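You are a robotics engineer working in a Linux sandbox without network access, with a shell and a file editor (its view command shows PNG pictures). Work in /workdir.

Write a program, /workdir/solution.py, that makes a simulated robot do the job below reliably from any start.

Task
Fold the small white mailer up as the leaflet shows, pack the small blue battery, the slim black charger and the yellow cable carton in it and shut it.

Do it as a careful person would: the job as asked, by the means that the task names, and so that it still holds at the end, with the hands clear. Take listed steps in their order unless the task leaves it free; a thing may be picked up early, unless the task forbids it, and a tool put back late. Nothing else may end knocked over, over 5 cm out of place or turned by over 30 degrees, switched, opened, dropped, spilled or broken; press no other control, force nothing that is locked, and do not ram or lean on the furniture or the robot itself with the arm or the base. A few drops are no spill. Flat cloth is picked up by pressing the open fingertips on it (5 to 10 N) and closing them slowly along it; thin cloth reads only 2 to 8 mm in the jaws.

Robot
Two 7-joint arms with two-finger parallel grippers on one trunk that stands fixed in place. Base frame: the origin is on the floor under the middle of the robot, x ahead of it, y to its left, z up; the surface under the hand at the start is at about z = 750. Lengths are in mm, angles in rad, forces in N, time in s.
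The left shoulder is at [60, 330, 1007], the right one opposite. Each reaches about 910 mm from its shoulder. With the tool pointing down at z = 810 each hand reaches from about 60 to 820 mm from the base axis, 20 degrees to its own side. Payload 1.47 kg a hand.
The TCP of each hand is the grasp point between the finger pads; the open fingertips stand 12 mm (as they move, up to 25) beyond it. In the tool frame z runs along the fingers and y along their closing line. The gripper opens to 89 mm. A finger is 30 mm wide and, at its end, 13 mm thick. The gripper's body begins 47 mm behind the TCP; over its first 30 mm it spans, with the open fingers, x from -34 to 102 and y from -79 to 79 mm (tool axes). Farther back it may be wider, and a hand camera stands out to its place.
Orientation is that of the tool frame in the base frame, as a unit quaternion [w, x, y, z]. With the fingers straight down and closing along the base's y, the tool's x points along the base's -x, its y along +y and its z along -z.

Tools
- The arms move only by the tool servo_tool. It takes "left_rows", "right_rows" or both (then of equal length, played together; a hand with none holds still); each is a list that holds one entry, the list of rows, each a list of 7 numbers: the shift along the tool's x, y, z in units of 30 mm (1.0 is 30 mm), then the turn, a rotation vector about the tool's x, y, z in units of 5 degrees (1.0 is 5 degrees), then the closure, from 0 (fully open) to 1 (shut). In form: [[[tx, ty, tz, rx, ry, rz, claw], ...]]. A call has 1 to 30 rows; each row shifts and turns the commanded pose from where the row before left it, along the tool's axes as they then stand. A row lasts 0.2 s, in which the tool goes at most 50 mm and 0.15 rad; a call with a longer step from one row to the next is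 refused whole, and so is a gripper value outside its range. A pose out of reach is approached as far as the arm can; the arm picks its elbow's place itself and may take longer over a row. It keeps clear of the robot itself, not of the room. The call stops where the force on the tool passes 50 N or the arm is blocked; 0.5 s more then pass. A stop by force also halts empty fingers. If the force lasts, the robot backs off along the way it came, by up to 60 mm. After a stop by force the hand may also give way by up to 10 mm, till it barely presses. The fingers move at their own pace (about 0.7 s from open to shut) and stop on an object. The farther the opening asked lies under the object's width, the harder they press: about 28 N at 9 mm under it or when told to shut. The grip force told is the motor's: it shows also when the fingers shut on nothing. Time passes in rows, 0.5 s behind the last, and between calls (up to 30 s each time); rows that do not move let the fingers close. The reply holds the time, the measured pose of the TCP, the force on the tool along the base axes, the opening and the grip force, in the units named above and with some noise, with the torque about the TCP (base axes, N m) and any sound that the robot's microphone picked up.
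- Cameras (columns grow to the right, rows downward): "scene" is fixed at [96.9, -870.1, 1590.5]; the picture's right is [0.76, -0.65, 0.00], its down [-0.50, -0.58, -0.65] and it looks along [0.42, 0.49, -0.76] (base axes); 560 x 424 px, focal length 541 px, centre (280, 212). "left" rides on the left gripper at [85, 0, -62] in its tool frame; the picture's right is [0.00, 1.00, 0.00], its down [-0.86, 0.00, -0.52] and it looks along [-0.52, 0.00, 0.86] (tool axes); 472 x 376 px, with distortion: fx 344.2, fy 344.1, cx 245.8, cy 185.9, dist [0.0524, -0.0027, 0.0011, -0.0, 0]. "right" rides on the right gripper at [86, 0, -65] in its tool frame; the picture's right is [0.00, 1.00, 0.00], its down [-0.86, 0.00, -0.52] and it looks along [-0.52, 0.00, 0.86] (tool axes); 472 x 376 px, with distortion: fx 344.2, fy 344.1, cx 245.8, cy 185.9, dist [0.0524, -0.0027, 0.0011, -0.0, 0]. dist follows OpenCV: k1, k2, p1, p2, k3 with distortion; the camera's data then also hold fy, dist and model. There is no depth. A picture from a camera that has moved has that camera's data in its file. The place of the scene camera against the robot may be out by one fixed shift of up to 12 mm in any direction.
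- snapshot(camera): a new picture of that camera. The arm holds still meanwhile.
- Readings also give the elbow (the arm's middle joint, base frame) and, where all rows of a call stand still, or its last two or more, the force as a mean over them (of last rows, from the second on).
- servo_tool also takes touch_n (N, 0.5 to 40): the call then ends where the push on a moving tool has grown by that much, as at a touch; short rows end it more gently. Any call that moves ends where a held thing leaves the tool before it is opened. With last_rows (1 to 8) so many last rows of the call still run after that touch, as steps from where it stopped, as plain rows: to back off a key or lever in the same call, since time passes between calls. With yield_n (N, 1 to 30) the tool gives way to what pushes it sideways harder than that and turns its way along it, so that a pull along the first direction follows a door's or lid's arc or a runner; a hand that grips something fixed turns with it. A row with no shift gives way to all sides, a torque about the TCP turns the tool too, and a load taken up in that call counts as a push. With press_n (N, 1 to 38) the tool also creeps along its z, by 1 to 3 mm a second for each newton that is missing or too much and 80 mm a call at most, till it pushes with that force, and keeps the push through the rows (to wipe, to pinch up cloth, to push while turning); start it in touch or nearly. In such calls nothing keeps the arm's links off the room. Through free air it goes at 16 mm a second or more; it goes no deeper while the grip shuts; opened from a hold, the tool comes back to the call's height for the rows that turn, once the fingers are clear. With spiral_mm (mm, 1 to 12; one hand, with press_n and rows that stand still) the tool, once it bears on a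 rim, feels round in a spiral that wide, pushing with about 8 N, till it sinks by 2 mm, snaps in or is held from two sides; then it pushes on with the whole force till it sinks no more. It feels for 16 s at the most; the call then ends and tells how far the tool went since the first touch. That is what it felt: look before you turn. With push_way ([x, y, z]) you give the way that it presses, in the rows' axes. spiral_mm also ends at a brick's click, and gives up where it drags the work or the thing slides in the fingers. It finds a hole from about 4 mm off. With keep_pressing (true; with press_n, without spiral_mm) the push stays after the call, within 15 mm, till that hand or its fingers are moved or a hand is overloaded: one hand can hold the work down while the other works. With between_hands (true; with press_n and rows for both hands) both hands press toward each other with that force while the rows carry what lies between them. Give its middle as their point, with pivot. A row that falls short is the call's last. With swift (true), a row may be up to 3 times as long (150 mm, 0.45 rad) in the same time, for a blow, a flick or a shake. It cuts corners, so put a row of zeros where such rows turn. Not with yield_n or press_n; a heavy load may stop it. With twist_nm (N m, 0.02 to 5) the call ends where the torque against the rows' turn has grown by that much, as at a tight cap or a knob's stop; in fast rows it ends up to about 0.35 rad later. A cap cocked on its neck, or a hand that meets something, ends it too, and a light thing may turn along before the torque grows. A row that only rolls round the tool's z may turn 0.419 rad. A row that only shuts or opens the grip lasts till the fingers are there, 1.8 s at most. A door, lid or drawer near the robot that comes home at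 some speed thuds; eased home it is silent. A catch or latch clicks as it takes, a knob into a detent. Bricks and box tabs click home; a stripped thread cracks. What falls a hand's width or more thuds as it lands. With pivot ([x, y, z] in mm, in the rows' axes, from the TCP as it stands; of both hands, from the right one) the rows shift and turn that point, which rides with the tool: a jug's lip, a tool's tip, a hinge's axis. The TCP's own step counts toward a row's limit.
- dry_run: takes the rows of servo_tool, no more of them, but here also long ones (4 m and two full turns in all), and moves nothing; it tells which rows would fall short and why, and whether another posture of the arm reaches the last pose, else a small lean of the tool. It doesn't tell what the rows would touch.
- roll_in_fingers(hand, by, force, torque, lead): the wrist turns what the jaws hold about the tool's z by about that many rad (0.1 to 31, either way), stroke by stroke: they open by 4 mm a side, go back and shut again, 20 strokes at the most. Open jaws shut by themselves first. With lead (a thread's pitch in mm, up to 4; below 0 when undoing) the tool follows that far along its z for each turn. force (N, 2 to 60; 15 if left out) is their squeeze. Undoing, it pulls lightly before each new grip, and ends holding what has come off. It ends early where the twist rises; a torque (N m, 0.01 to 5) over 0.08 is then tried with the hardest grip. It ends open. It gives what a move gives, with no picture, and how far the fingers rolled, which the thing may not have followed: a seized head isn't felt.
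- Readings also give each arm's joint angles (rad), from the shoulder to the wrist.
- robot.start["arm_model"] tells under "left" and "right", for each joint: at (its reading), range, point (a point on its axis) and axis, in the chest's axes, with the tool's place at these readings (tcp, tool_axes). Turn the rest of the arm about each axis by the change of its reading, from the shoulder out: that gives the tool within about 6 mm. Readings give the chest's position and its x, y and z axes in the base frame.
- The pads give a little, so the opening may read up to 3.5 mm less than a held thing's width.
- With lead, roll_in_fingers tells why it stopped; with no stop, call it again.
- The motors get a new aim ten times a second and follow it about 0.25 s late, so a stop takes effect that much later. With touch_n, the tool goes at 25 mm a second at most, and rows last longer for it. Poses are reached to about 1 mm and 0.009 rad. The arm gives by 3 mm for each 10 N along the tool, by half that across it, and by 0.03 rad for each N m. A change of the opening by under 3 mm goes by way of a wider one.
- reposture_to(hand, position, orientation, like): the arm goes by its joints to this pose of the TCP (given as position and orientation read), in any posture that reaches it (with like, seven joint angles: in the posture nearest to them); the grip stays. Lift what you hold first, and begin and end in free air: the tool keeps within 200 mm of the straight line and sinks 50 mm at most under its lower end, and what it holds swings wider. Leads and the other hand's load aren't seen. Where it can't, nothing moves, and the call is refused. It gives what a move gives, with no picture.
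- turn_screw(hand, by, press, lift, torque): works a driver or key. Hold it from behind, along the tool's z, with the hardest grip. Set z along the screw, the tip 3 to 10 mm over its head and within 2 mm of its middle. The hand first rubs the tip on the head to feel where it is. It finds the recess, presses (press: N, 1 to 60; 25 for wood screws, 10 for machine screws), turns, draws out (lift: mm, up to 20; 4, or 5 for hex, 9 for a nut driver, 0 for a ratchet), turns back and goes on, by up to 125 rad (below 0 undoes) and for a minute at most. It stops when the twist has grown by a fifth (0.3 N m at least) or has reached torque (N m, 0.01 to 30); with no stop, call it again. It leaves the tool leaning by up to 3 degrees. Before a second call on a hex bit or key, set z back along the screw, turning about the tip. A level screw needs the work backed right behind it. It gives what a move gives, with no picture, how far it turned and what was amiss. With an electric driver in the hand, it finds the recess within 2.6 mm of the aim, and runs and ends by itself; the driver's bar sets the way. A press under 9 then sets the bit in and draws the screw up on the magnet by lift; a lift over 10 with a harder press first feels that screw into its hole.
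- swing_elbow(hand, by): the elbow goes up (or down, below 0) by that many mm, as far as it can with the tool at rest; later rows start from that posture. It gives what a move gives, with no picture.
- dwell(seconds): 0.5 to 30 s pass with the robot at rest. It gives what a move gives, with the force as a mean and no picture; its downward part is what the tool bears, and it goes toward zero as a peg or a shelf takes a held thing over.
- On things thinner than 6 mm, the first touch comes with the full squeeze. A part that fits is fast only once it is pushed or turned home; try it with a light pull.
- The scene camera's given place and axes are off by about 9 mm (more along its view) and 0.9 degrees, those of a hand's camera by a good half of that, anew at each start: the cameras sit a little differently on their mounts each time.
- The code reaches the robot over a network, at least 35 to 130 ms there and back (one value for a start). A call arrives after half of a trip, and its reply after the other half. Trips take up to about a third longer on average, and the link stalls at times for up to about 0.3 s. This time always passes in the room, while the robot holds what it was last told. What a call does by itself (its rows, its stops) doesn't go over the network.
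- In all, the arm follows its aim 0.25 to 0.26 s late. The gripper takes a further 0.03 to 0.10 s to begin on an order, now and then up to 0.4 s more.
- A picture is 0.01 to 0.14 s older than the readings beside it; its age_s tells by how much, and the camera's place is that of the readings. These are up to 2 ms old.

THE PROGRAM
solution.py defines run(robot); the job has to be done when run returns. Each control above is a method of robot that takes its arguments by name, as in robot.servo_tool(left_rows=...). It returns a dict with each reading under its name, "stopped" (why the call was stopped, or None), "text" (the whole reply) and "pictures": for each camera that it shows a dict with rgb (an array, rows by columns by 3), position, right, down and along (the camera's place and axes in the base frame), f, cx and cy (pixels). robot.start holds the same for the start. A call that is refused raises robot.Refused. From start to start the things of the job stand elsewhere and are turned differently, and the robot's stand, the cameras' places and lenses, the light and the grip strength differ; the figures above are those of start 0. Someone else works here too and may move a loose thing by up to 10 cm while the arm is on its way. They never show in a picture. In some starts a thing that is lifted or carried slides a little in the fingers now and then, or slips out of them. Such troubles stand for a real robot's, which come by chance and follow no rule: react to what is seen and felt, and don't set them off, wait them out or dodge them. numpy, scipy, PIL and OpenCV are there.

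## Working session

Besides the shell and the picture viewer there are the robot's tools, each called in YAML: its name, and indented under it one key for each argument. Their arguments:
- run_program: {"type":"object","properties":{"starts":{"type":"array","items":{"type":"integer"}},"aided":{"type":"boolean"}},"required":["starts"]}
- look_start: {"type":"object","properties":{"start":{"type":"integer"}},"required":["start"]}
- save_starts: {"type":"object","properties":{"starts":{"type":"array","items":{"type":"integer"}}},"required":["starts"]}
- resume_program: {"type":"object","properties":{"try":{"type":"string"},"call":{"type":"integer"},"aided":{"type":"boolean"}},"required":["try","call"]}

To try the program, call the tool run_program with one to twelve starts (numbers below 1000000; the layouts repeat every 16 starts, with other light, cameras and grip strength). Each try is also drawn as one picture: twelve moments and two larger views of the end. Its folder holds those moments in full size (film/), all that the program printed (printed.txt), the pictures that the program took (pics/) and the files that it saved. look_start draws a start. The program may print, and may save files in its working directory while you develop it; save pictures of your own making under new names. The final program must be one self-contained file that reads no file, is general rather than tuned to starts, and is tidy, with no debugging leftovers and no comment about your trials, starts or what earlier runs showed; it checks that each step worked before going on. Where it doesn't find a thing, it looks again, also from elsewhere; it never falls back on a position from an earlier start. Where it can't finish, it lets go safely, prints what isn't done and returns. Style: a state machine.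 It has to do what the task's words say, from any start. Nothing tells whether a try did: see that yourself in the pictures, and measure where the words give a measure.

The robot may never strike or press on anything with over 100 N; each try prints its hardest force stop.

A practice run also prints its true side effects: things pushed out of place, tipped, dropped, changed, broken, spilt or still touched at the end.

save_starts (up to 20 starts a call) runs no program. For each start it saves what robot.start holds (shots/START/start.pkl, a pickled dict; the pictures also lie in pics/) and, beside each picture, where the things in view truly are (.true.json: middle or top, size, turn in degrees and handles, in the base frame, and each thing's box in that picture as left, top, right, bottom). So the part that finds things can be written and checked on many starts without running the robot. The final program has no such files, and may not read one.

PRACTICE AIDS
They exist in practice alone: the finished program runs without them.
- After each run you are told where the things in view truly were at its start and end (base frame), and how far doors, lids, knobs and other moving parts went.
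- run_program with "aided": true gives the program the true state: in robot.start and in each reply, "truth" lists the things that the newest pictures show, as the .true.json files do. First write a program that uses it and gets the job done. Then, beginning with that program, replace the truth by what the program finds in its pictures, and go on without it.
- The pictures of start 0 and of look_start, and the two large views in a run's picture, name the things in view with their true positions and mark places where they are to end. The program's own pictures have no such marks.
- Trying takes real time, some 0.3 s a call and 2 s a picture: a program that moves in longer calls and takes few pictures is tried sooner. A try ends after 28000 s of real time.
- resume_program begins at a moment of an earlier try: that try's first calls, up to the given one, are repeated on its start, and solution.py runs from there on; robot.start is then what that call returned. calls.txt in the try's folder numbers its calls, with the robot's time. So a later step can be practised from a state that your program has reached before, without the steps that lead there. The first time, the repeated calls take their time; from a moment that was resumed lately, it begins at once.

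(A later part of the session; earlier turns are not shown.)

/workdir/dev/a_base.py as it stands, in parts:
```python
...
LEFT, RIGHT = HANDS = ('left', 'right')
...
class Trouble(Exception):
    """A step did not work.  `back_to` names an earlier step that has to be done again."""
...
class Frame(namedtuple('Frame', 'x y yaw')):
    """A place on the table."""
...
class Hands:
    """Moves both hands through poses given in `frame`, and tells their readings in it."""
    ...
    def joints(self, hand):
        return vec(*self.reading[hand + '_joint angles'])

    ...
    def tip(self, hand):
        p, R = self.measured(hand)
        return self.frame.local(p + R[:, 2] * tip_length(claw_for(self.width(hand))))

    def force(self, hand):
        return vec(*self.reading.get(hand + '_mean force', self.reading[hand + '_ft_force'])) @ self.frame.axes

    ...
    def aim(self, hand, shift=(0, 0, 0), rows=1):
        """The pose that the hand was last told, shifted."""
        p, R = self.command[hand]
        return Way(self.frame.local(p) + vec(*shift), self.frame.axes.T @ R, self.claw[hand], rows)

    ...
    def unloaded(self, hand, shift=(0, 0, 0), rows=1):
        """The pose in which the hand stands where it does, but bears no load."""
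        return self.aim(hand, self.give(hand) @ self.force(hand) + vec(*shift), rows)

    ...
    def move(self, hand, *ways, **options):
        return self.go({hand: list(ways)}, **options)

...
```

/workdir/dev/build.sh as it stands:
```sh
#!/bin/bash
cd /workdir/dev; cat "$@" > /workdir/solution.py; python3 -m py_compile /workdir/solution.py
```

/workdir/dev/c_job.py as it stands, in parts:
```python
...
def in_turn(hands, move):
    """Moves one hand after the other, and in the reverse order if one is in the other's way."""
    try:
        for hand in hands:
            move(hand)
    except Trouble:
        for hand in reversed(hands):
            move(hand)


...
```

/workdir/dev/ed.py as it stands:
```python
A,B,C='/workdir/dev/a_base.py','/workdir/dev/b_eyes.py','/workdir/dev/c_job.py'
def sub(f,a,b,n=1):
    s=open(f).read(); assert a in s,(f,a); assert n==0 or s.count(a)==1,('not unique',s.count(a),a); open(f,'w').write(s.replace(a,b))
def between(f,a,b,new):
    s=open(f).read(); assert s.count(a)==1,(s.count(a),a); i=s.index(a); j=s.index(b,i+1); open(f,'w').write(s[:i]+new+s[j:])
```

```bash
cd /workdir && cp dev/final_v6.py solution.py; tail -14 runs/103_start231/log.txt | cut -c1-330; tail -6 runs/103_start231/calls.txt; grep -n "def drawn_back" -A4 dev/a_base.py; grep -n "def holding" -A6 dev/c_job.py; grep -n "^OVER_LID" dev/*_*.py | head -2
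```

```text
   [20] look share 1.00 moved (-0.9 0.0 0.1) at [343.0, 130.0, 241.0] {} err (-1.6 -0.2 0.1)
[22] push t=50 l(5 17 8)F(2 4 32) r(23 -130 -0)F(0 -0 0)  M(2 0 1) y-0 t0
[23] push t=51 l(5 17 8)F(-2 2 32) r(23 -129 0)F(0 -4 -0)  M(2 0 1) y-0 t0
[24] push t=52 l(5 17 8)F(1 5 29) r(23 -129 1)F(1 -8 0)  M(2 0 1) y-0 t0
[25] push t=53 l(5 16 8)F(2 6 32) r(23 -129 1)F(-0 -11 0)  M(2 0 1) y-0 t0
[26] up t=54 r(23 -129 5)F(1 -13 -0) fw=4 M(2 0 1) y-0 t0
[27] up t=55 r(23 -128 11)F(1 -13 1) fw=10 M(2 0 1) y-0 t0
[28] up t=56 r(23 -126 22)F(0 -13 1) fw=20 M(2 0 1) y-0 t0
[29] up t=58 r(23 -120 33)F(2 -13 3) fw=32 M(2 0 1) y-0 t0
[30] up t=59 r(23 -113 43)F(4 -13 6) fw=43 M(2 0 1) y-0 t0
TROUBLE INJECTED up None
[30] trouble t=59 l(5 16 8)F(1 7 32) r(23 -113 43)F(4 -13 6) fw=43 M(2 0 1) y-0 t0
   ODD 31 ['stopped in row 4 (left hand): the force on the tool passed its limit at 50 N (the readings are from after the stop); the commanded pose is now the mea'] 
   ODD 33 ['right hand out of reach, : row 3 (row 3: the arm would meet the other arm; short by 36.0 mm and 0.0 rad)'] [[0.4, 0.2, 0.1, 2.4, 0.5, 0.8, 0.6], [1.0, 0.3, 0.2, 2.0, -0.0, 0.9, -1.4]]
28 56.5 s servo_tool
29 57.7 s servo_tool
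30 58.9 s servo_tool
31 60.1 s servo_tool
32 61.5 s servo_tool
33 62.7 s servo_tool
158:def drawn_back(way, distance):
159-    return way._replace(p=way.p - distance * way.R[:, 2])
160-
161-
162-def turned(way, point, R):
28:def holding(spot, azimuth, z):
29-    """Shut fingers that lean away from the other hand, with their lowest edge over a spot."""
30-    return corner((*spot, z), grip(azimuth, azimuth, 25), -Z)
31-
32-
33-def on_front_wall(lift, angle, radius):
34-    """Shut fingers against the outside of the front wall."""
dev/c_job.py:16:OVER_LID = 245.
dev/c_job_settle_attempt.py:16:OVER_LID = 245.
```

View /workdir/runs/103_start231/film.png

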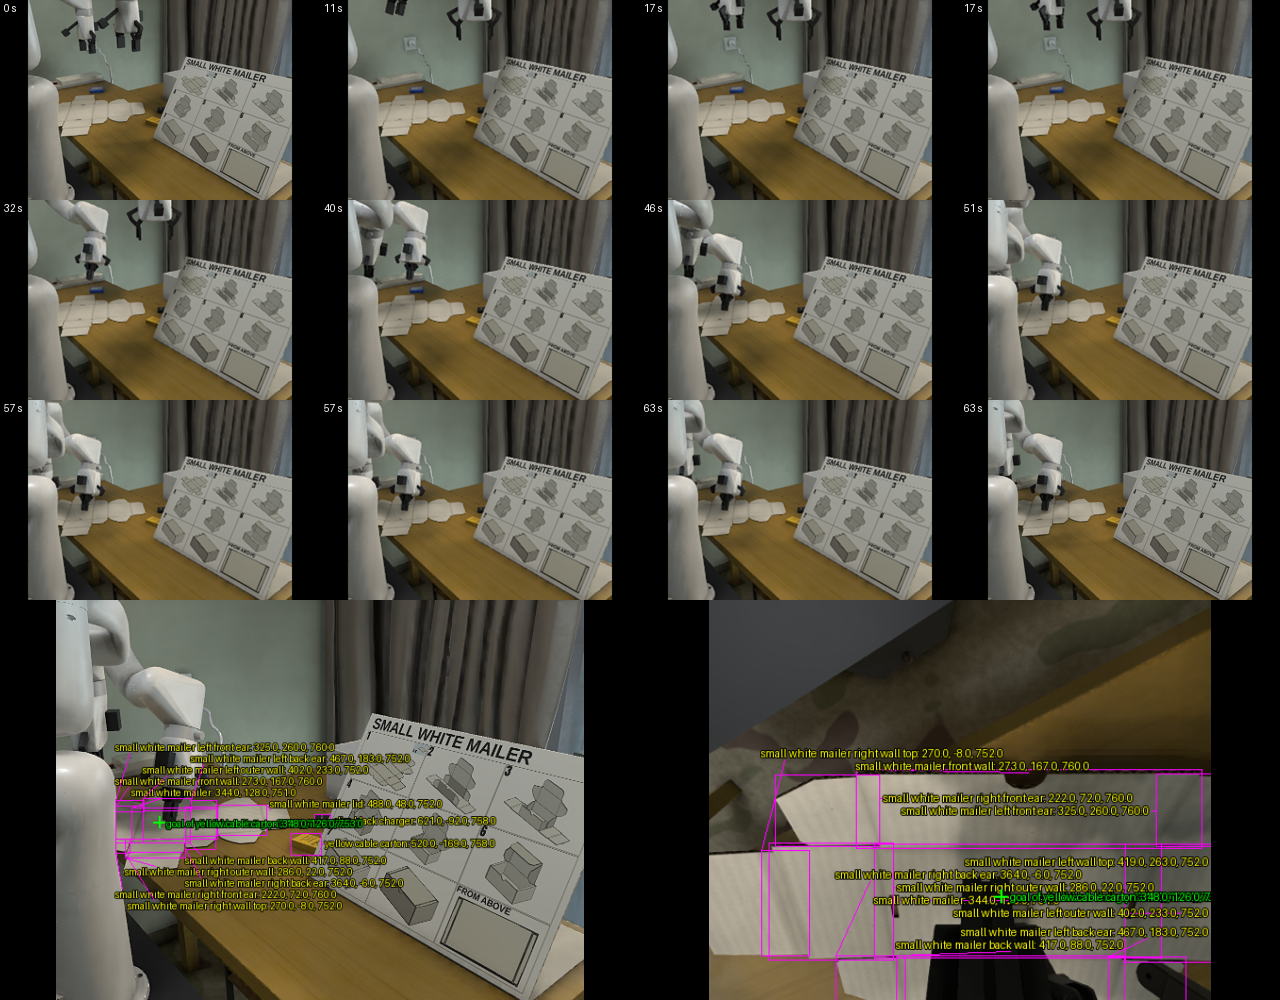

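```bash
cd /workdir && grep -h "ODD\|TROUBLE" runs/10[01]_start234/log.txt | cut -c1-260 | head; grep -B4 -m1 -A2 "ODD" runs/100_start234/log.txt | cut -c1-200; head -c 600 runs/099_start234/printed.txt; cat > dev/x9.py <<'E'


def run(robot):
    h = Hands(robot); h.frame = Frame(343, 130, 241)
    def show(tag):
        r = h.reading
        print(tag, 't%.1f' % r['clock'], *[f"{k[0]} tip {np.round(h.tip(k),1)} F {np.round(h.force(k))} q {np.round(h.joints(k),2)} el {np.round(r[k+'_elbow'])}" for k in HANDS], sep='\n   ')
    show('start')
    way = h.unloaded(LEFT, rows=4); print('shift', np.round(way.p - h.aim(LEFT).p, 1))
    try: h.move(LEFT, way)
    except Trouble as t: print(t)
    print(h.reading['text'][:700]); show('after')
E
dev/build.sh a_base.py b_eyes.py c_job.py x9.py
```

```text
Trouble in "fold the front wall": the arm stopped (stopped in row 3 (left hand): the force on the tool passed its limit at 50 N (the readings are from after the stop); the commanded pose is now the measured one)
Trouble in "fold the front wall": the mailer is not where it was
Trouble in "fold the front wall": the front wall slipped off the fingers
Trouble in "fold the front wall": the mailer is not where it was
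Trouble in "fold the front wall": the mailer is not where it was
Trouble in "fold the front wall": the mailer is not where it was
Trouble in "fold the front wall": the mailer is not whegrep: runs/10[01]_start234/log.txt: No such file or directory
grep: runs/100_start234/log.txt: No such file or directory
```

resume_program:
  try: "103_start231"
  call: 30

```text
start 231: the program ran to its end; ended at 60 s after 1 calls; force stops 0; side effects: spares mailer is still touched; picture: runs/104_start231/film.png
truly, at the start (base frame, mm): small white mailer middle [342.0, 128.0, 751.0], turned -119.0 degrees; small blue battery middle [525.0, 342.0, 759.0], turned 60.0 degrees; small white mailer inside top [346.0, 126.0, 753.0], turned -119.0 degrees; slim black charger middle [621.0, -92.0, 758.0], turned 51.0 degrees; yellow cable carton middle [520.0, -169.0, 758.0], turned -167.0 degrees; small white mailer left inner wall middle [434.0, 294.0, 751.0], turned to -0.0 degrees (shut 90.0, open 0.0); small white mailer left wall top middle [417.0, 264.0, 751.0], turned to -0.0 degrees (shut 90.0, open 0.0); small white mailer left outer wall middle [400.0, 233.0, 751.0], turned to -0.0 degrees (shut 90.0, open 0.0); small white mailer left back ear middle [466.0, 183.0, 751.0], turned to 0.0 degrees (shut 90.0, open 0.0); small white mailer left front ear middle [323.0, 262.0, 751.0], turned to -0.0 degrees (shut 90.0, open 0.0); small white mailer left lid wing middle [534.0, 136.0, 751.0], turned to 0.0 degrees (shut 90.0, open 0.0); small white mailer back wall middle [415.0, 88.0, 751.0], turned to -0.0 degrees (shut 90.0, open 0.0); small white mailer right lid wing middle [437.0, -39.0, 751.0], turned to 0.0 degrees (shut 90.0, open 0.0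); small white mailer front wall middle [270.0, 169.0, 751.0], turned to 0.0 degrees (shut 90.0, open 0.0); small white mailer lid middle [486.0, 49.0, 751.0], turned to -0.0 degrees (shut 90.0, open 0.0); small white mailer right back ear middle [361.0, -5.0, 751.0], turned to 0.0 degrees (shut 90.0, open 0.0)
truly, at the end (base frame, mm): small white mailer middle [342.0, 126.0, 752.0], turned -119.0 degrees; small blue battery middle [525.0, 342.0, 759.0], turned 60.0 degrees; small white mailer inside top [346.0, 125.0, 753.0], turned -119.0 degrees; slim black charger middle [621.0, -92.0, 758.0], turned 51.0 degrees; yellow cable carton middle [520.0, -169.0, 758.0], turned -167.0 degrees; small white mailer front wall middle [271.0, 166.0, 760.0], turned to 16.6 degrees (shut 90.0, open 0.0); small white mailer back wall middle [415.0, 86.0, 752.0], turned to 0.0 degrees (shut 90.0, open 0.0); small white mailer right front ear middle [220.0, 71.0, 760.0], turned to 0.0 degrees (shut 90.0, open 0.0); small white mailer left outer wall middle [400.0, 232.0, 752.0], turned to 0.0 degrees (shut 90.0, open 0.0); small white mailer left back ear middle [466.0, 181.0, 752.0], turned to 0.0 degrees (shut 90.0, open 0.0); small white mailer right outer wall middle [285.0, 21.0, 752.0], turned to 0.4 degrees (shut 90.0, open 0.0); small white mailer right back ear middle [362.0, -7.0, 752.0], turned to 0.0 degrees (shut 90.0, open 0.0); small white mailer left front ear middle [324.0, 259.0, 760.0], turned to 0.0 degrees (shut 90.0, open 0.0); small white mailer lid middle [487.0, 47.0, 752.0], turned to -0.0 degrees (shut 90.0, open 0.0); small white mailer left wall top middle [417.0, 262.0, 752.0], turned to -0.0 degrees (shut 90.0, open 0.0); small white mailer right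 wall top middle [268.0, -9.0, 752.0], turned to -0.0 degrees (shut 90.0, open 0.0)
truly, parts that move: small white mailer left inner wall turns from 90 (shut) to 0 (open) degrees: -0 at the start, -0 to -0 on the way, -0 at the end; small white mailer left wall top turns from 90 (shut) to 0 (open) degrees: -0 at the start, -0 to -0 on the way, -0 at the end; small white mailer left outer wall turns from 90 (shut) to 0 (open) degrees: -0 at the start, -0 to -0 on the way, 0 at the end; small white mailer left back ear turns from 90 (shut) to 0 (open) degrees: 0 at the start, 0 to 0 on the way, 0 at the end; small white mailer left front ear turns from 90 (shut) to 0 (open) degrees: -0 at the start, -0 to -0 on the way, 0 at the end; small white mailer left lid wing turns from 90 (shut) to 0 (open) degrees: 0 at the start, 0 to 0 on the way, 0 at the end; small white mailer back wall turns from 90 (shut) to 0 (open) degrees: -0 at the start, -0 to -0 on the way, 0 at the end; small white mailer right lid wing turns from 90 (shut) to 0 (open) degrees: 0 at the start, 0 to 0 on the way, 0 at the end
start
   t58.4
   l tip [ 4.6 16.4  8.4] F [ 0.  7. 33.] q [0.35 0.18 0.08 2.43 0.48 0.81 0.58] el [ 156.  290. 1287.]
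   r tip [  24.  -112.8   43.3] F [  3. -12.   5.] q [ 1.07  0.38  0.16  2.01 -0.06  0.75 -1.38] el [ 128. -189. 1259.]
shift [ 1.1 15.8 18.7]
clock: 59.8
left_position: [363.6, 119.2, 781.2]
left_orientation: [0.059, 0.94, 0.262, -0.209]
left_ft_force: [-0.3, -0.1, 0.7]
left_torque: [0.02, 0.0, 0.0]
left_width: 0.0
left_gripper_force: 19.3
left_joint angles: [0.36, 0.202, 0.073, 2.393, 0.464, 0.857, 0.616]
left_elbow: [159.1, 285.9, 1281.0]
right_position: [242.3, 159.4, 814.5]
right_orientation: [-0.005, 0.251, 0.968, 0.0]
right_ft_force: [-0.1, 0.6, 0.6]
right_torque: [-0.07, -0.02, 0.01]
right_width: 0.0
right_gripper_force: 15.7
right_joint angles: [1.07, 0.382, 0.15, 2.016, -0.07, 0.749, -1.374]
right_elbow: [128.7, -186.8, 1261.5]
left joints allow a turn about the tool's z of: [4.712, -2.443]
chest position: [-0.1, 0.1, 100
after
   t59.8
   l tip [ 8.5 18.1  9.1] F [ 0. -0.  1.] q [0.36 0.2  0.07 2.39 0.46 0.86 0.62] el [ 159.  286. 1281.]
   r tip [  23.2 -102.6   40.1] F [-0. -0.  1.] q [ 1.07  0.38  0.15  2.02 -0.07  0.75 -1.37] el [ 129. -187. 1262.]
```

```bash
cd /workdir && cat > dev/x9.py <<'E'


def run(robot):
    h = Hands(robot); h.frame = Frame(343, 130, 241)
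    r = h.reading
    print('t%.1f' % r['clock'], r['stopped'], *[f"{k[0]} tip {np.round(h.tip(k),1)} F {np.round(h.force(k))} T {r[k+'_torque']} q {np.round(h.joints(k),2)} el {np.round(r[k+'_elbow'])} {r[k+'_orientation']}" for k in HANDS], sep='\n   ')
    print([l for l in r['text'].split('\n') if not l.startswith(('left_', 'right_', 'chest'))])
E
dev/build.sh a_base.py b_eyes.py c_job.py x9.py; sed -n 20,42p runs/099_start234/calls.txt | tr '\n' ';'; cat runs/101_start234/printed.txt | head -20 | cut -c1-300
```

```text
20 45.9 s servo_tool;21 46.9 s servo_tool;22 47.9 s servo_tool;23 49.1 s servo_tool;24 50.3 s servo_tool;25 51.5 s servo_tool;26 52.7 s servo_tool;27 53.9 s servo_tool;28 55.1 s servo_tool;29 56.2 s servo_tool;30 57.8 s servo_tool;31 61.2 s servo_tool;32 62.4 s servo_tool;33 63.5 s servo_tool;34 65.5 s servo_tool;35 66.7 s servo_tool;36 68.1 s servo_tool;37 70.0 s servo_tool;38 71.4 s servo_tool;39 72.8 s servo_tool;40 75.4 s servo_tool;41 76.5 s servo_tool;42 76.6 s snapshot;clock: 66.0
left_position: [429.3, 74.7, 780.7]
left_orientation: [0.058, 0.949, 0.241, -0.197]
left_ft_force: [7.5, -4.0, 31.5]
left_torque: [0.27, 0.06, -0.23]
left_width: 0.0
left_gripper_force: 18.1
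left_elbow: [211.7, 269.3, 1256.7]
right_position: [295.3, 100.4, 849.6]
right_orientation: [0.043, 0.952, -0.263, 0.152]
right_ft_force: [-0.3, 0.4, -0.1]
right_torque: [-0.01, -0.01, -0.02]
right_width: 0.3
right_gripper_force: 17.6
right_elbow: [130.9, -223.1, 1274.6]
```

resume_program:
  try: "103_start231"
  call: 31

```text
start 231: the program ran to its end; ended at 60 s after 0 calls; force stops 0; side effects: none; picture: runs/105_start231/film.png
truly, at the start (base frame, mm): small white mailer middle [342.0, 128.0, 751.0], turned -119.0 degrees; small blue battery middle [525.0, 342.0, 759.0], turned 60.0 degrees; small white mailer inside top [346.0, 126.0, 753.0], turned -119.0 degrees; slim black charger middle [621.0, -92.0, 758.0], turned 51.0 degrees; yellow cable carton middle [520.0, -169.0, 758.0], turned -167.0 degrees; small white mailer left inner wall middle [434.0, 294.0, 751.0], turned to -0.0 degrees (shut 90.0, open 0.0); small white mailer left wall top middle [417.0, 264.0, 751.0], turned to -0.0 degrees (shut 90.0, open 0.0); small white mailer left outer wall middle [400.0, 233.0, 751.0], turned to -0.0 degrees (shut 90.0, open 0.0); small white mailer left back ear middle [466.0, 183.0, 751.0], turned to 0.0 degrees (shut 90.0, open 0.0); small white mailer left front ear middle [323.0, 262.0, 751.0], turned to -0.0 degrees (shut 90.0, open 0.0); small white mailer left lid wing middle [534.0, 136.0, 751.0], turned to 0.0 degrees (shut 90.0, open 0.0); small white mailer back wall middle [415.0, 88.0, 751.0], turned to -0.0 degrees (shut 90.0, open 0.0); small white mailer right lid wing middle [437.0, -39.0, 751.0], turned to 0.0 degrees (shut 90.0, open 0.0); small white mailer front wall middle [270.0, 169.0, 751.0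], turned to 0.0 degrees (shut 90.0, open 0.0); small white mailer lid middle [486.0, 49.0, 751.0], turned to -0.0 degrees (shut 90.0, open 0.0); small white mailer right back ear middle [361.0, -5.0, 751.0], turned to 0.0 degrees (shut 90.0, open 0.0)
truly, at the end (base frame, mm): small white mailer middle [342.0, 127.0, 751.0], turned -119.0 degrees; small white mailer inside top [346.0, 125.0, 753.0], turned -119.0 degrees; slim black charger middle [621.0, -92.0, 758.0], turned 51.0 degrees; yellow cable carton middle [520.0, -169.0, 758.0], turned -167.0 degrees; small white mailer front wall middle [271.0, 166.0, 760.0], turned to 16.7 degrees (shut 90.0, open 0.0); small white mailer back wall middle [415.0, 87.0, 752.0], turned to 0.0 degrees (shut 90.0, open 0.0); small white mailer right front ear middle [220.0, 71.0, 760.0], turned to 0.0 degrees (shut 90.0, open 0.0); small white mailer left outer wall middle [400.0, 232.0, 752.0], turned to 0.0 degrees (shut 90.0, open 0.0); small white mailer left back ear middle [466.0, 182.0, 752.0], turned to 0.0 degrees (shut 90.0, open 0.0); small white mailer right outer wall middle [285.0, 21.0, 752.0], turned to 0.4 degrees (shut 90.0, open 0.0); small white mailer right back ear middle [362.0, -7.0, 752.0], turned to 0.0 degrees (shut 90.0, open 0.0); small white mailer left front ear middle [324.0, 260.0, 760.0], turned to 0.0 degrees (shut 90.0, open 0.0); small white mailer lid middle [487.0, 48.0, 752.0], turned to -0.0 degrees (shut 90.0, open 0.0); small white mailer right wall top middle [268.0, -9.0, 752.0], turned to -0.0 degrees (shut 90.0, open 0.0); small white mailer left lid wing middle [535.0, 135.0, 752.0], turned to 0.0 degrees (shut 90.0, open 0.0); small white mailer right lid wing middle [438.0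, -40.0, 752.0], turned to 0.0 degrees (shut 90.0, open 0.0)
truly, parts that move: small white mailer left inner wall turns from 90 (shut) to 0 (open) degrees: -0 at the start, -0 to -0 on the way, -0 at the end; small white mailer left wall top turns from 90 (shut) to 0 (open) degrees: -0 at the start, -0 to -0 on the way, -0 at the end; small white mailer left outer wall turns from 90 (shut) to 0 (open) degrees: -0 at the start, -0 to -0 on the way, 0 at the end; small white mailer left back ear turns from 90 (shut) to 0 (open) degrees: 0 at the start, 0 to 0 on the way, 0 at the end; small white mailer left front ear turns from 90 (shut) to 0 (open) degrees: -0 at the start, -0 to -0 on the way, 0 at the end; small white mailer left lid wing turns from 90 (shut) to 0 (open) degrees: 0 at the start, 0 to 0 on the way, 0 at the end; small white mailer back wall turns from 90 (shut) to 0 (open) degrees: -0 at the start, -0 to -0 on the way, 0 at the end; small white mailer right lid wing turns from 90 (shut) to 0 (open) degrees: 0 at the start, 0 to 0 on the way, 0 at the end
t59.8
   None
   l tip [ 9.5 16.9  9.4] F [ 0. -0.  1.] T [0.02, -0.03, -0.01] q [0.36 0.2  0.08 2.4  0.47 0.86 0.62] el [ 161.  288. 1285.] [0.059, 0.94, 0.262, -0.209]
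   r tip [  23.1 -102.9   39.8] F [ 0. -0. -0.] T [0.0, 0.0, 0.02] q [ 1.07  0.38  0.15  2.02 -0.07  0.75 -1.38] el [ 130. -188. 1259.] [-0.004, 0.25, 0.968, 0.0]
['clock: 59.8', "left joints allow a turn about the tool's z of: [4.712, -2.443]"]
```

```bash
cd /workdir && PYTHONPATH=dev python3 - <<'E'
from ed import *
sub(C,"""    \"\"\"Moves one hand after the other, and in the reverse order if one is in the other's way.\"\"\"
    try:
        for hand in hands:
            move(hand)
    except Trouble:
        for hand in reversed(hands):
            move(hand)
""","""    \"\"\"Moves one hand after the other.  A hand that is hindered gets another turn later.\"\"\"
    waiting, spare_turns = list(hands), 4
    while waiting:
        hand = waiting.pop(0)
        try:
            move(hand)
        except Trouble:
            if not spare_turns:
                raise
            waiting.append(hand)
            spare_turns -= 1
""")
E
sed -n '/def fold_side/,/def pack/p' dev/c_job.py | grep -v "#D$" | head -150; sed -n '/    def hold(self/,/def plan/p' dev/c_job.py | grep -v "#D$" | head -60
```

```text
    def fold_side(self, hand):
        hands = self.hands
        view = self.hold(OTHER[hand], low=True)
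        creases = [f'{hand} {name}' for name in ('outer', 'top', 'inner')]
        shut = {**self.angles, **dict.fromkeys(creases, 90.), 'front': 86., 'back': 86., 'lid': 1., 'tipped': 0.}
        unfolded = dict.fromkeys(creases, 0.)
        if self.angles.get(creases[0]) and self.eyes.stands_out(view, hands.frame, shut, unfolded) < 0.4:
            self.roll_over_again(hand)
        else:
            hands.heard = ''
            self.angles.update(unfolded)
            if self.angles['back'] < 83 or hand == LEFT:
                self.stand_back_wall(hand)
            self.raise_side(hand)
            self.angles = shut
            self.roll_over(hand)
        self.lower_inner_wall(hand)
        self.latch_side(hand, dict.fromkeys(creases, 55.))

    def fold_wing(self, hand):
        R = from_the_side(-10)
        self.hold(OTHER[hand], swing=True)
        self.travel({hand: [tip_at((170, -10, 125), R), behind_wing(0, 50, 28)]})
        self.swing_in(hand, behind_wing)
        angles = {**self.angles, f'{hand} wing': 90.}
        self.travel({hand: [tip_at((150, 0, 170), R), FROM_BESIDE]})
        if self.eyes.stands_out(self.eyes.view(hand), self.hands.frame, angles, {f'{hand} wing': 20.}) > 0.5:
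            raise Trouble('the wing still stands out')
        self.angles = angles

    # ------------------------------------------------------------ packing

    def obstacles(self, thing, place, mailer):
        """The mailer, the other things, and whatever may stand beyond the things on the right and at the back."""
        far = 2000.
        others = [(frame, (-other.width / 2, -other.length / 2, 0), (other.width / 2, other.length / 2, other.height))
                  for other, frame in self.loose.items() if other is not thing]
        beyond = [(BASE, (max(self.edge + 455, place.x + 35), -far, 0), (far, far, 130)),
                  (BASE, (self.edge + 200, -far, 0), (far, self.fence[thing.name], 270))]
        return open_mailer(mailer) + others + beyond

    def room(self, hand, thing, place, way):
        """The least margin of a hand that comes down to a thing, and of its arm."""
        obstacles, path = self.obstacles(thing, place, self.hands.frame), [*descent(way), way]
        margins = [clearance(place.world(way.p), place.axes @ way.R, FULL_OPENING * (1 - way.claw), obstacles)
                   for way in path]
        (high, _), (low, arm) = (self.ease(hand, place, way) for way in path[::2])
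        forearm = min(distances(np.linspace(*arm[:2], 9), cuboid).min() for cuboid in open_mailer(self.hands.frame))
        return min(*margins, high, low, forearm - 50)

    def best_grasp(self, hand, thing, place):
        """The margin and the pose of the better grasp across a thing's width."""
        ways = [tip_at((0, 0, thing.height - 10), grip(camera, camera, 10), thing.width + 24) for camera in (90, 270)]
        return max(((self.room(hand, thing, place, way), way) for way in ways), key=lambda option: option[0])

    def park(self, *hands):
        """Takes hands to their own sides, higher than the lid."""
        self.travel({hand: [mirrored(self.hands.risen(hand, 150), SIDE[hand]),
                            tip_at((220, 10, OVER_LID), grip(250))] for hand in hands})

    def seek_things(self, *shapes):
        """Finds the things that are not packed yet.  Other shapes than the flat ones can be allowed."""
        shapes += tuple(thing for thing in (BATTERY, CHARGER, CARTON) if thing not in self.packed)
        self.park(*HANDS)
        frame, found = self.hands.frame, {shape.name: (0.58, None, None) for shape in shapes}
        for x, y, lean, depth in ((150, 170, 0, 200), (70, 260, 10, 200), (190, 110, 15, 245),
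                                  (-20, 200, 20, 200), (160, 110, 30, 200)):
            views = self.views_from({
                hand: tip_at((frame.x + x, frame.y - side * y, 300), grip(180 - 15 * side, 0, lean), FULL_OPENING)
                for hand, side in SIDE.items()})
            for shape in shapes:
                score, place = max(self.eyes.spot_thing(view, shape, (self.edge + depth, view.eye[1]))
                                   for view in views)
                inside = all(abs(frame.local(place.origin)[:2]) < (80, CREASE))
                if score > found[shape.name][0] and not inside:
                    found[shape.name] = score, shape, place
            if all(score > 0.68 for score, _, _ in found.values()):
                break
        self.loose = {shape: place for _, shape, place in found.values() if shape}
        for shape, place in self.loose.items():
            self.fence[shape.name] = min(self.fence.get(shape.name, math.inf), place.y - 40, frame.y - 250)

    def hand_for(self, thing):
        """Chooses the hand on a thing's side, and parks the other."""
        hand = LEFT if self.loose.get(thing, self.home).y > self.hands.frame.y else RIGHT
        self.park(OTHER[hand])
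        return hand

    def approach(self, hand, thing, way):
        """Goes near a way in a thing's frame and finds the thing anew.  Returns the way in the mailer's frame."""
        before = self.loose[thing]
        self.hands.travel({hand: descent(self.within(before, way))})
        views = [self.eyes.view(hand)]
        score, place = self.eyes.find_thing(views, thing, before, 45)
        place = place._replace(yaw=before.yaw + wrap(2 * (place.yaw - before.yaw)) / 2)
        if score < 0.45 or norm(place.origin - before.origin) > 20 or abs(place.yaw - before.yaw) > 20:
            missed, self.missed = self.missed, before
            if norm(missed.origin - before.origin) > 6:
                raise Trouble(f'the {thing.name} is not where it was')
            place = before   # a new search has found it there again, so it is the close view that misleads
        self.loose[thing] = place
        return self.within(place, way)

    def free_places(self, hand, thing, mailer):
        """Rated places where a thing can be grasped, and to which the way is free with the mailer standing as given."""
        start, goals = self.loose[thing], []
        obstacles = self.obstacles(thing, start, mailer)
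        for distance, azimuth in itertools.product((45, 85, 125, 165, 205), range(60, 301, 20)):
            path = start.origin + np.linspace(0.25, 1, 4)[:, None] * distance * flat(azimuth)
            goal = Frame(*path[-1, :2], start.yaw)
            margin = min(min(distances(path, cuboid).min() for cuboid in obstacles) - thing.length / 2, 15)
            if margin > -10 and goal.x > self.edge + 60:
                goals.append((min(margin, self.best_grasp(hand, thing, goal)[0]) - distance / 20, goal))
        if not goals:
            raise Trouble(f'the {thing.name} is hemmed in')
        return top_rated(goals, 12)

    def plan_drag(self, hand, thing, goals):
        """Chooses a goal and a pose on top of a thing for which the arm has room.  To reach far, the hand leans far."""
        def rating(place, lean, way):
            margin = self.room(hand, thing, place, way)
            return min(3 * margin, margin / 2, 10) - lean / 4

        poses = [(lean, corner((0, 0, thing.height), grip(azimuth + 180 * (lean > 30), azimuth, lean), -Z))
                 for lean in range(15, 66, 10) for azimuth in range(0, 360, 15)]
        poses = top_rated([(rating(self.loose[thing], *pose), *pose) for pose in poses], 10)
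        options = [(merit + min(first, rating(goal, lean, way)), goal, way)
                   for merit, goal in goals for first, lean, way in poses]
        return max(options, key=lambda option: option[0])[1:]

    def drag(self, hand, thing, goals):
        """Presses on top of a thing and drags it to one of some places."""
        hands, (goal, way) = self.hands, self.plan_drag(hand, thing, goals)
        way = self.approach(hand, thing, way)
        hands.move(hand, slow(drawn_back(way, 40), 4))
        self.land(hand, way, 8, above=12)
        shift = (goal.origin - self.loose[thing].origin) @ hands.frame.axes
        hands.move(hand, hands.aim(hand, shift), step=8)
        hands.move(hand, hands.aim(hand, 15 * Z, rows=2), *clenched(descent(hands.aim(hand))[::-1]))
        self.loose[thing] = goal._replace(yaw=self.loose[thing].yaw)

    def drag_clear(self, hand, thing):
        """Frees a thing that is too far off or hemmed in.  If the mailer is in the way, it is held aside meanwhile."""
        place, mailer = self.loose[thing], self.hands.frame
        if min(distances(place.origin[None], cuboid)[0] for cuboid in open_mailer(mailer)) > 30:
            self.drag(hand, thing, self.free_places(hand, thing, mailer))
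            return
        self.hold(OTHER[hand])
        self.park(hand)
        aside = self.home._replace(y=self.home.y + 140 * SIDE[hand])
    def hold(self, hand, low=False, swing=False):
        """The hand clamps the front wall, brings the mailer before the other hand and holds it down.

        A `low` hold reaches to the floor and has its camera outwards, clear of a hand over the side wall.
        With `swing` the other hand needs room to swing a panel round.  Returns that hand's picture.
        """
        hands, worker = self.hands, OTHER[hand]
        stance = Stance(SIDE[hand], 50, 8.5, 0, 7, 4) if low else Stance(SIDE[hand], 40, 30, 180, 0, 5)
        inward, outward = FROM_BESIDE, viewing((50, -20, 20), grip(350, 0, 7), 320)
        if not self.held or self.held[:2] != (hand, stance):
            self.release()
            self.travel({worker: self.by_way_of_side(worker, FROM_BESIDE),
                         hand: self.by_way_of_side(hand, outward if low else inward)})
            self.look(hand)
            self.pinch(hand, stance)
        place, frame = self.home, hands.frame
        if worker == RIGHT and swing:   # the further from the table's edge, the more may stand on the right
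            place = place._replace(y=place.y + max(0., place.x - self.edge - 110))
        if norm(place.origin - frame.origin) > 15 or frame.x < 370 or abs(wrap(place.yaw - frame.yaw)) > 6:
            self.shift_to(place)
        hands.press(hand, 14)
        self.follow()
        self.travel({worker: [inward]})
        return self.look(worker)[0]

    def by_way_of_side(self, hand, way):
        """A path that does any large roll beside the mailer."""
        up = mirrored(self.hands.risen(hand, 150), SIDE[hand])
        camera, goal = lean_and_camera(up.R)[1], lean_and_camera(way.R)[1]
        if abs(wrap(goal - camera)) < 50:
            return [up, way]
        return [up, tip_at((160, -30, 175), grip(camera)), tip_at((170, -20, 175), grip(goal)), way]

    # ------------------------------------------------------------ front and back wall

    def carry_path(self):
        """The places on the way to the work place: the blank is turned near the table's edge, where there is room."""
        start, goal = self.hands.frame, self.home
        turn = wrap(goal.yaw - start.yaw)
        if abs(turn) < 45:
            return [Frame(*(vec(*start) + t * vec(goal.x - start.x, goal.y - start.y, turn))) for t in (0, 0.5, 1)]
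        return [start] + [Frame(max(goal.x, 400.), goal.y + math.copysign(20, turn), start.yaw + t * turn)
                          for t in np.linspace(0, 1, 2 + int(abs(turn) / 18))] + [goal]

    def plan(self):
```

```bash
cd /workdir && cat > dev/x10.py <<'E'


import os as _os, random as _random
_rng = _random.Random(_os.urandom(8))
_AT = sorted([_rng.randrange(95, 200), _rng.randrange(215, 290), _rng.randrange(310, 390)])
_go = Hands.go
def _faulty(self, ways, *args, **options):
    result = _go(self, ways, *args, **options)
    low = any(self.tip(h)[2] < 110 and h in ways for h in HANDS)
    if _AT and self.calls >= _AT[0] and low:
        _AT.pop(0); raise Trouble('INJECTED at call %d' % self.calls)
    return result
Hands.go = _faulty
E
dev/build.sh a_base.py b_eyes.py c_job.py x10.py
```

```text
(no output)
```

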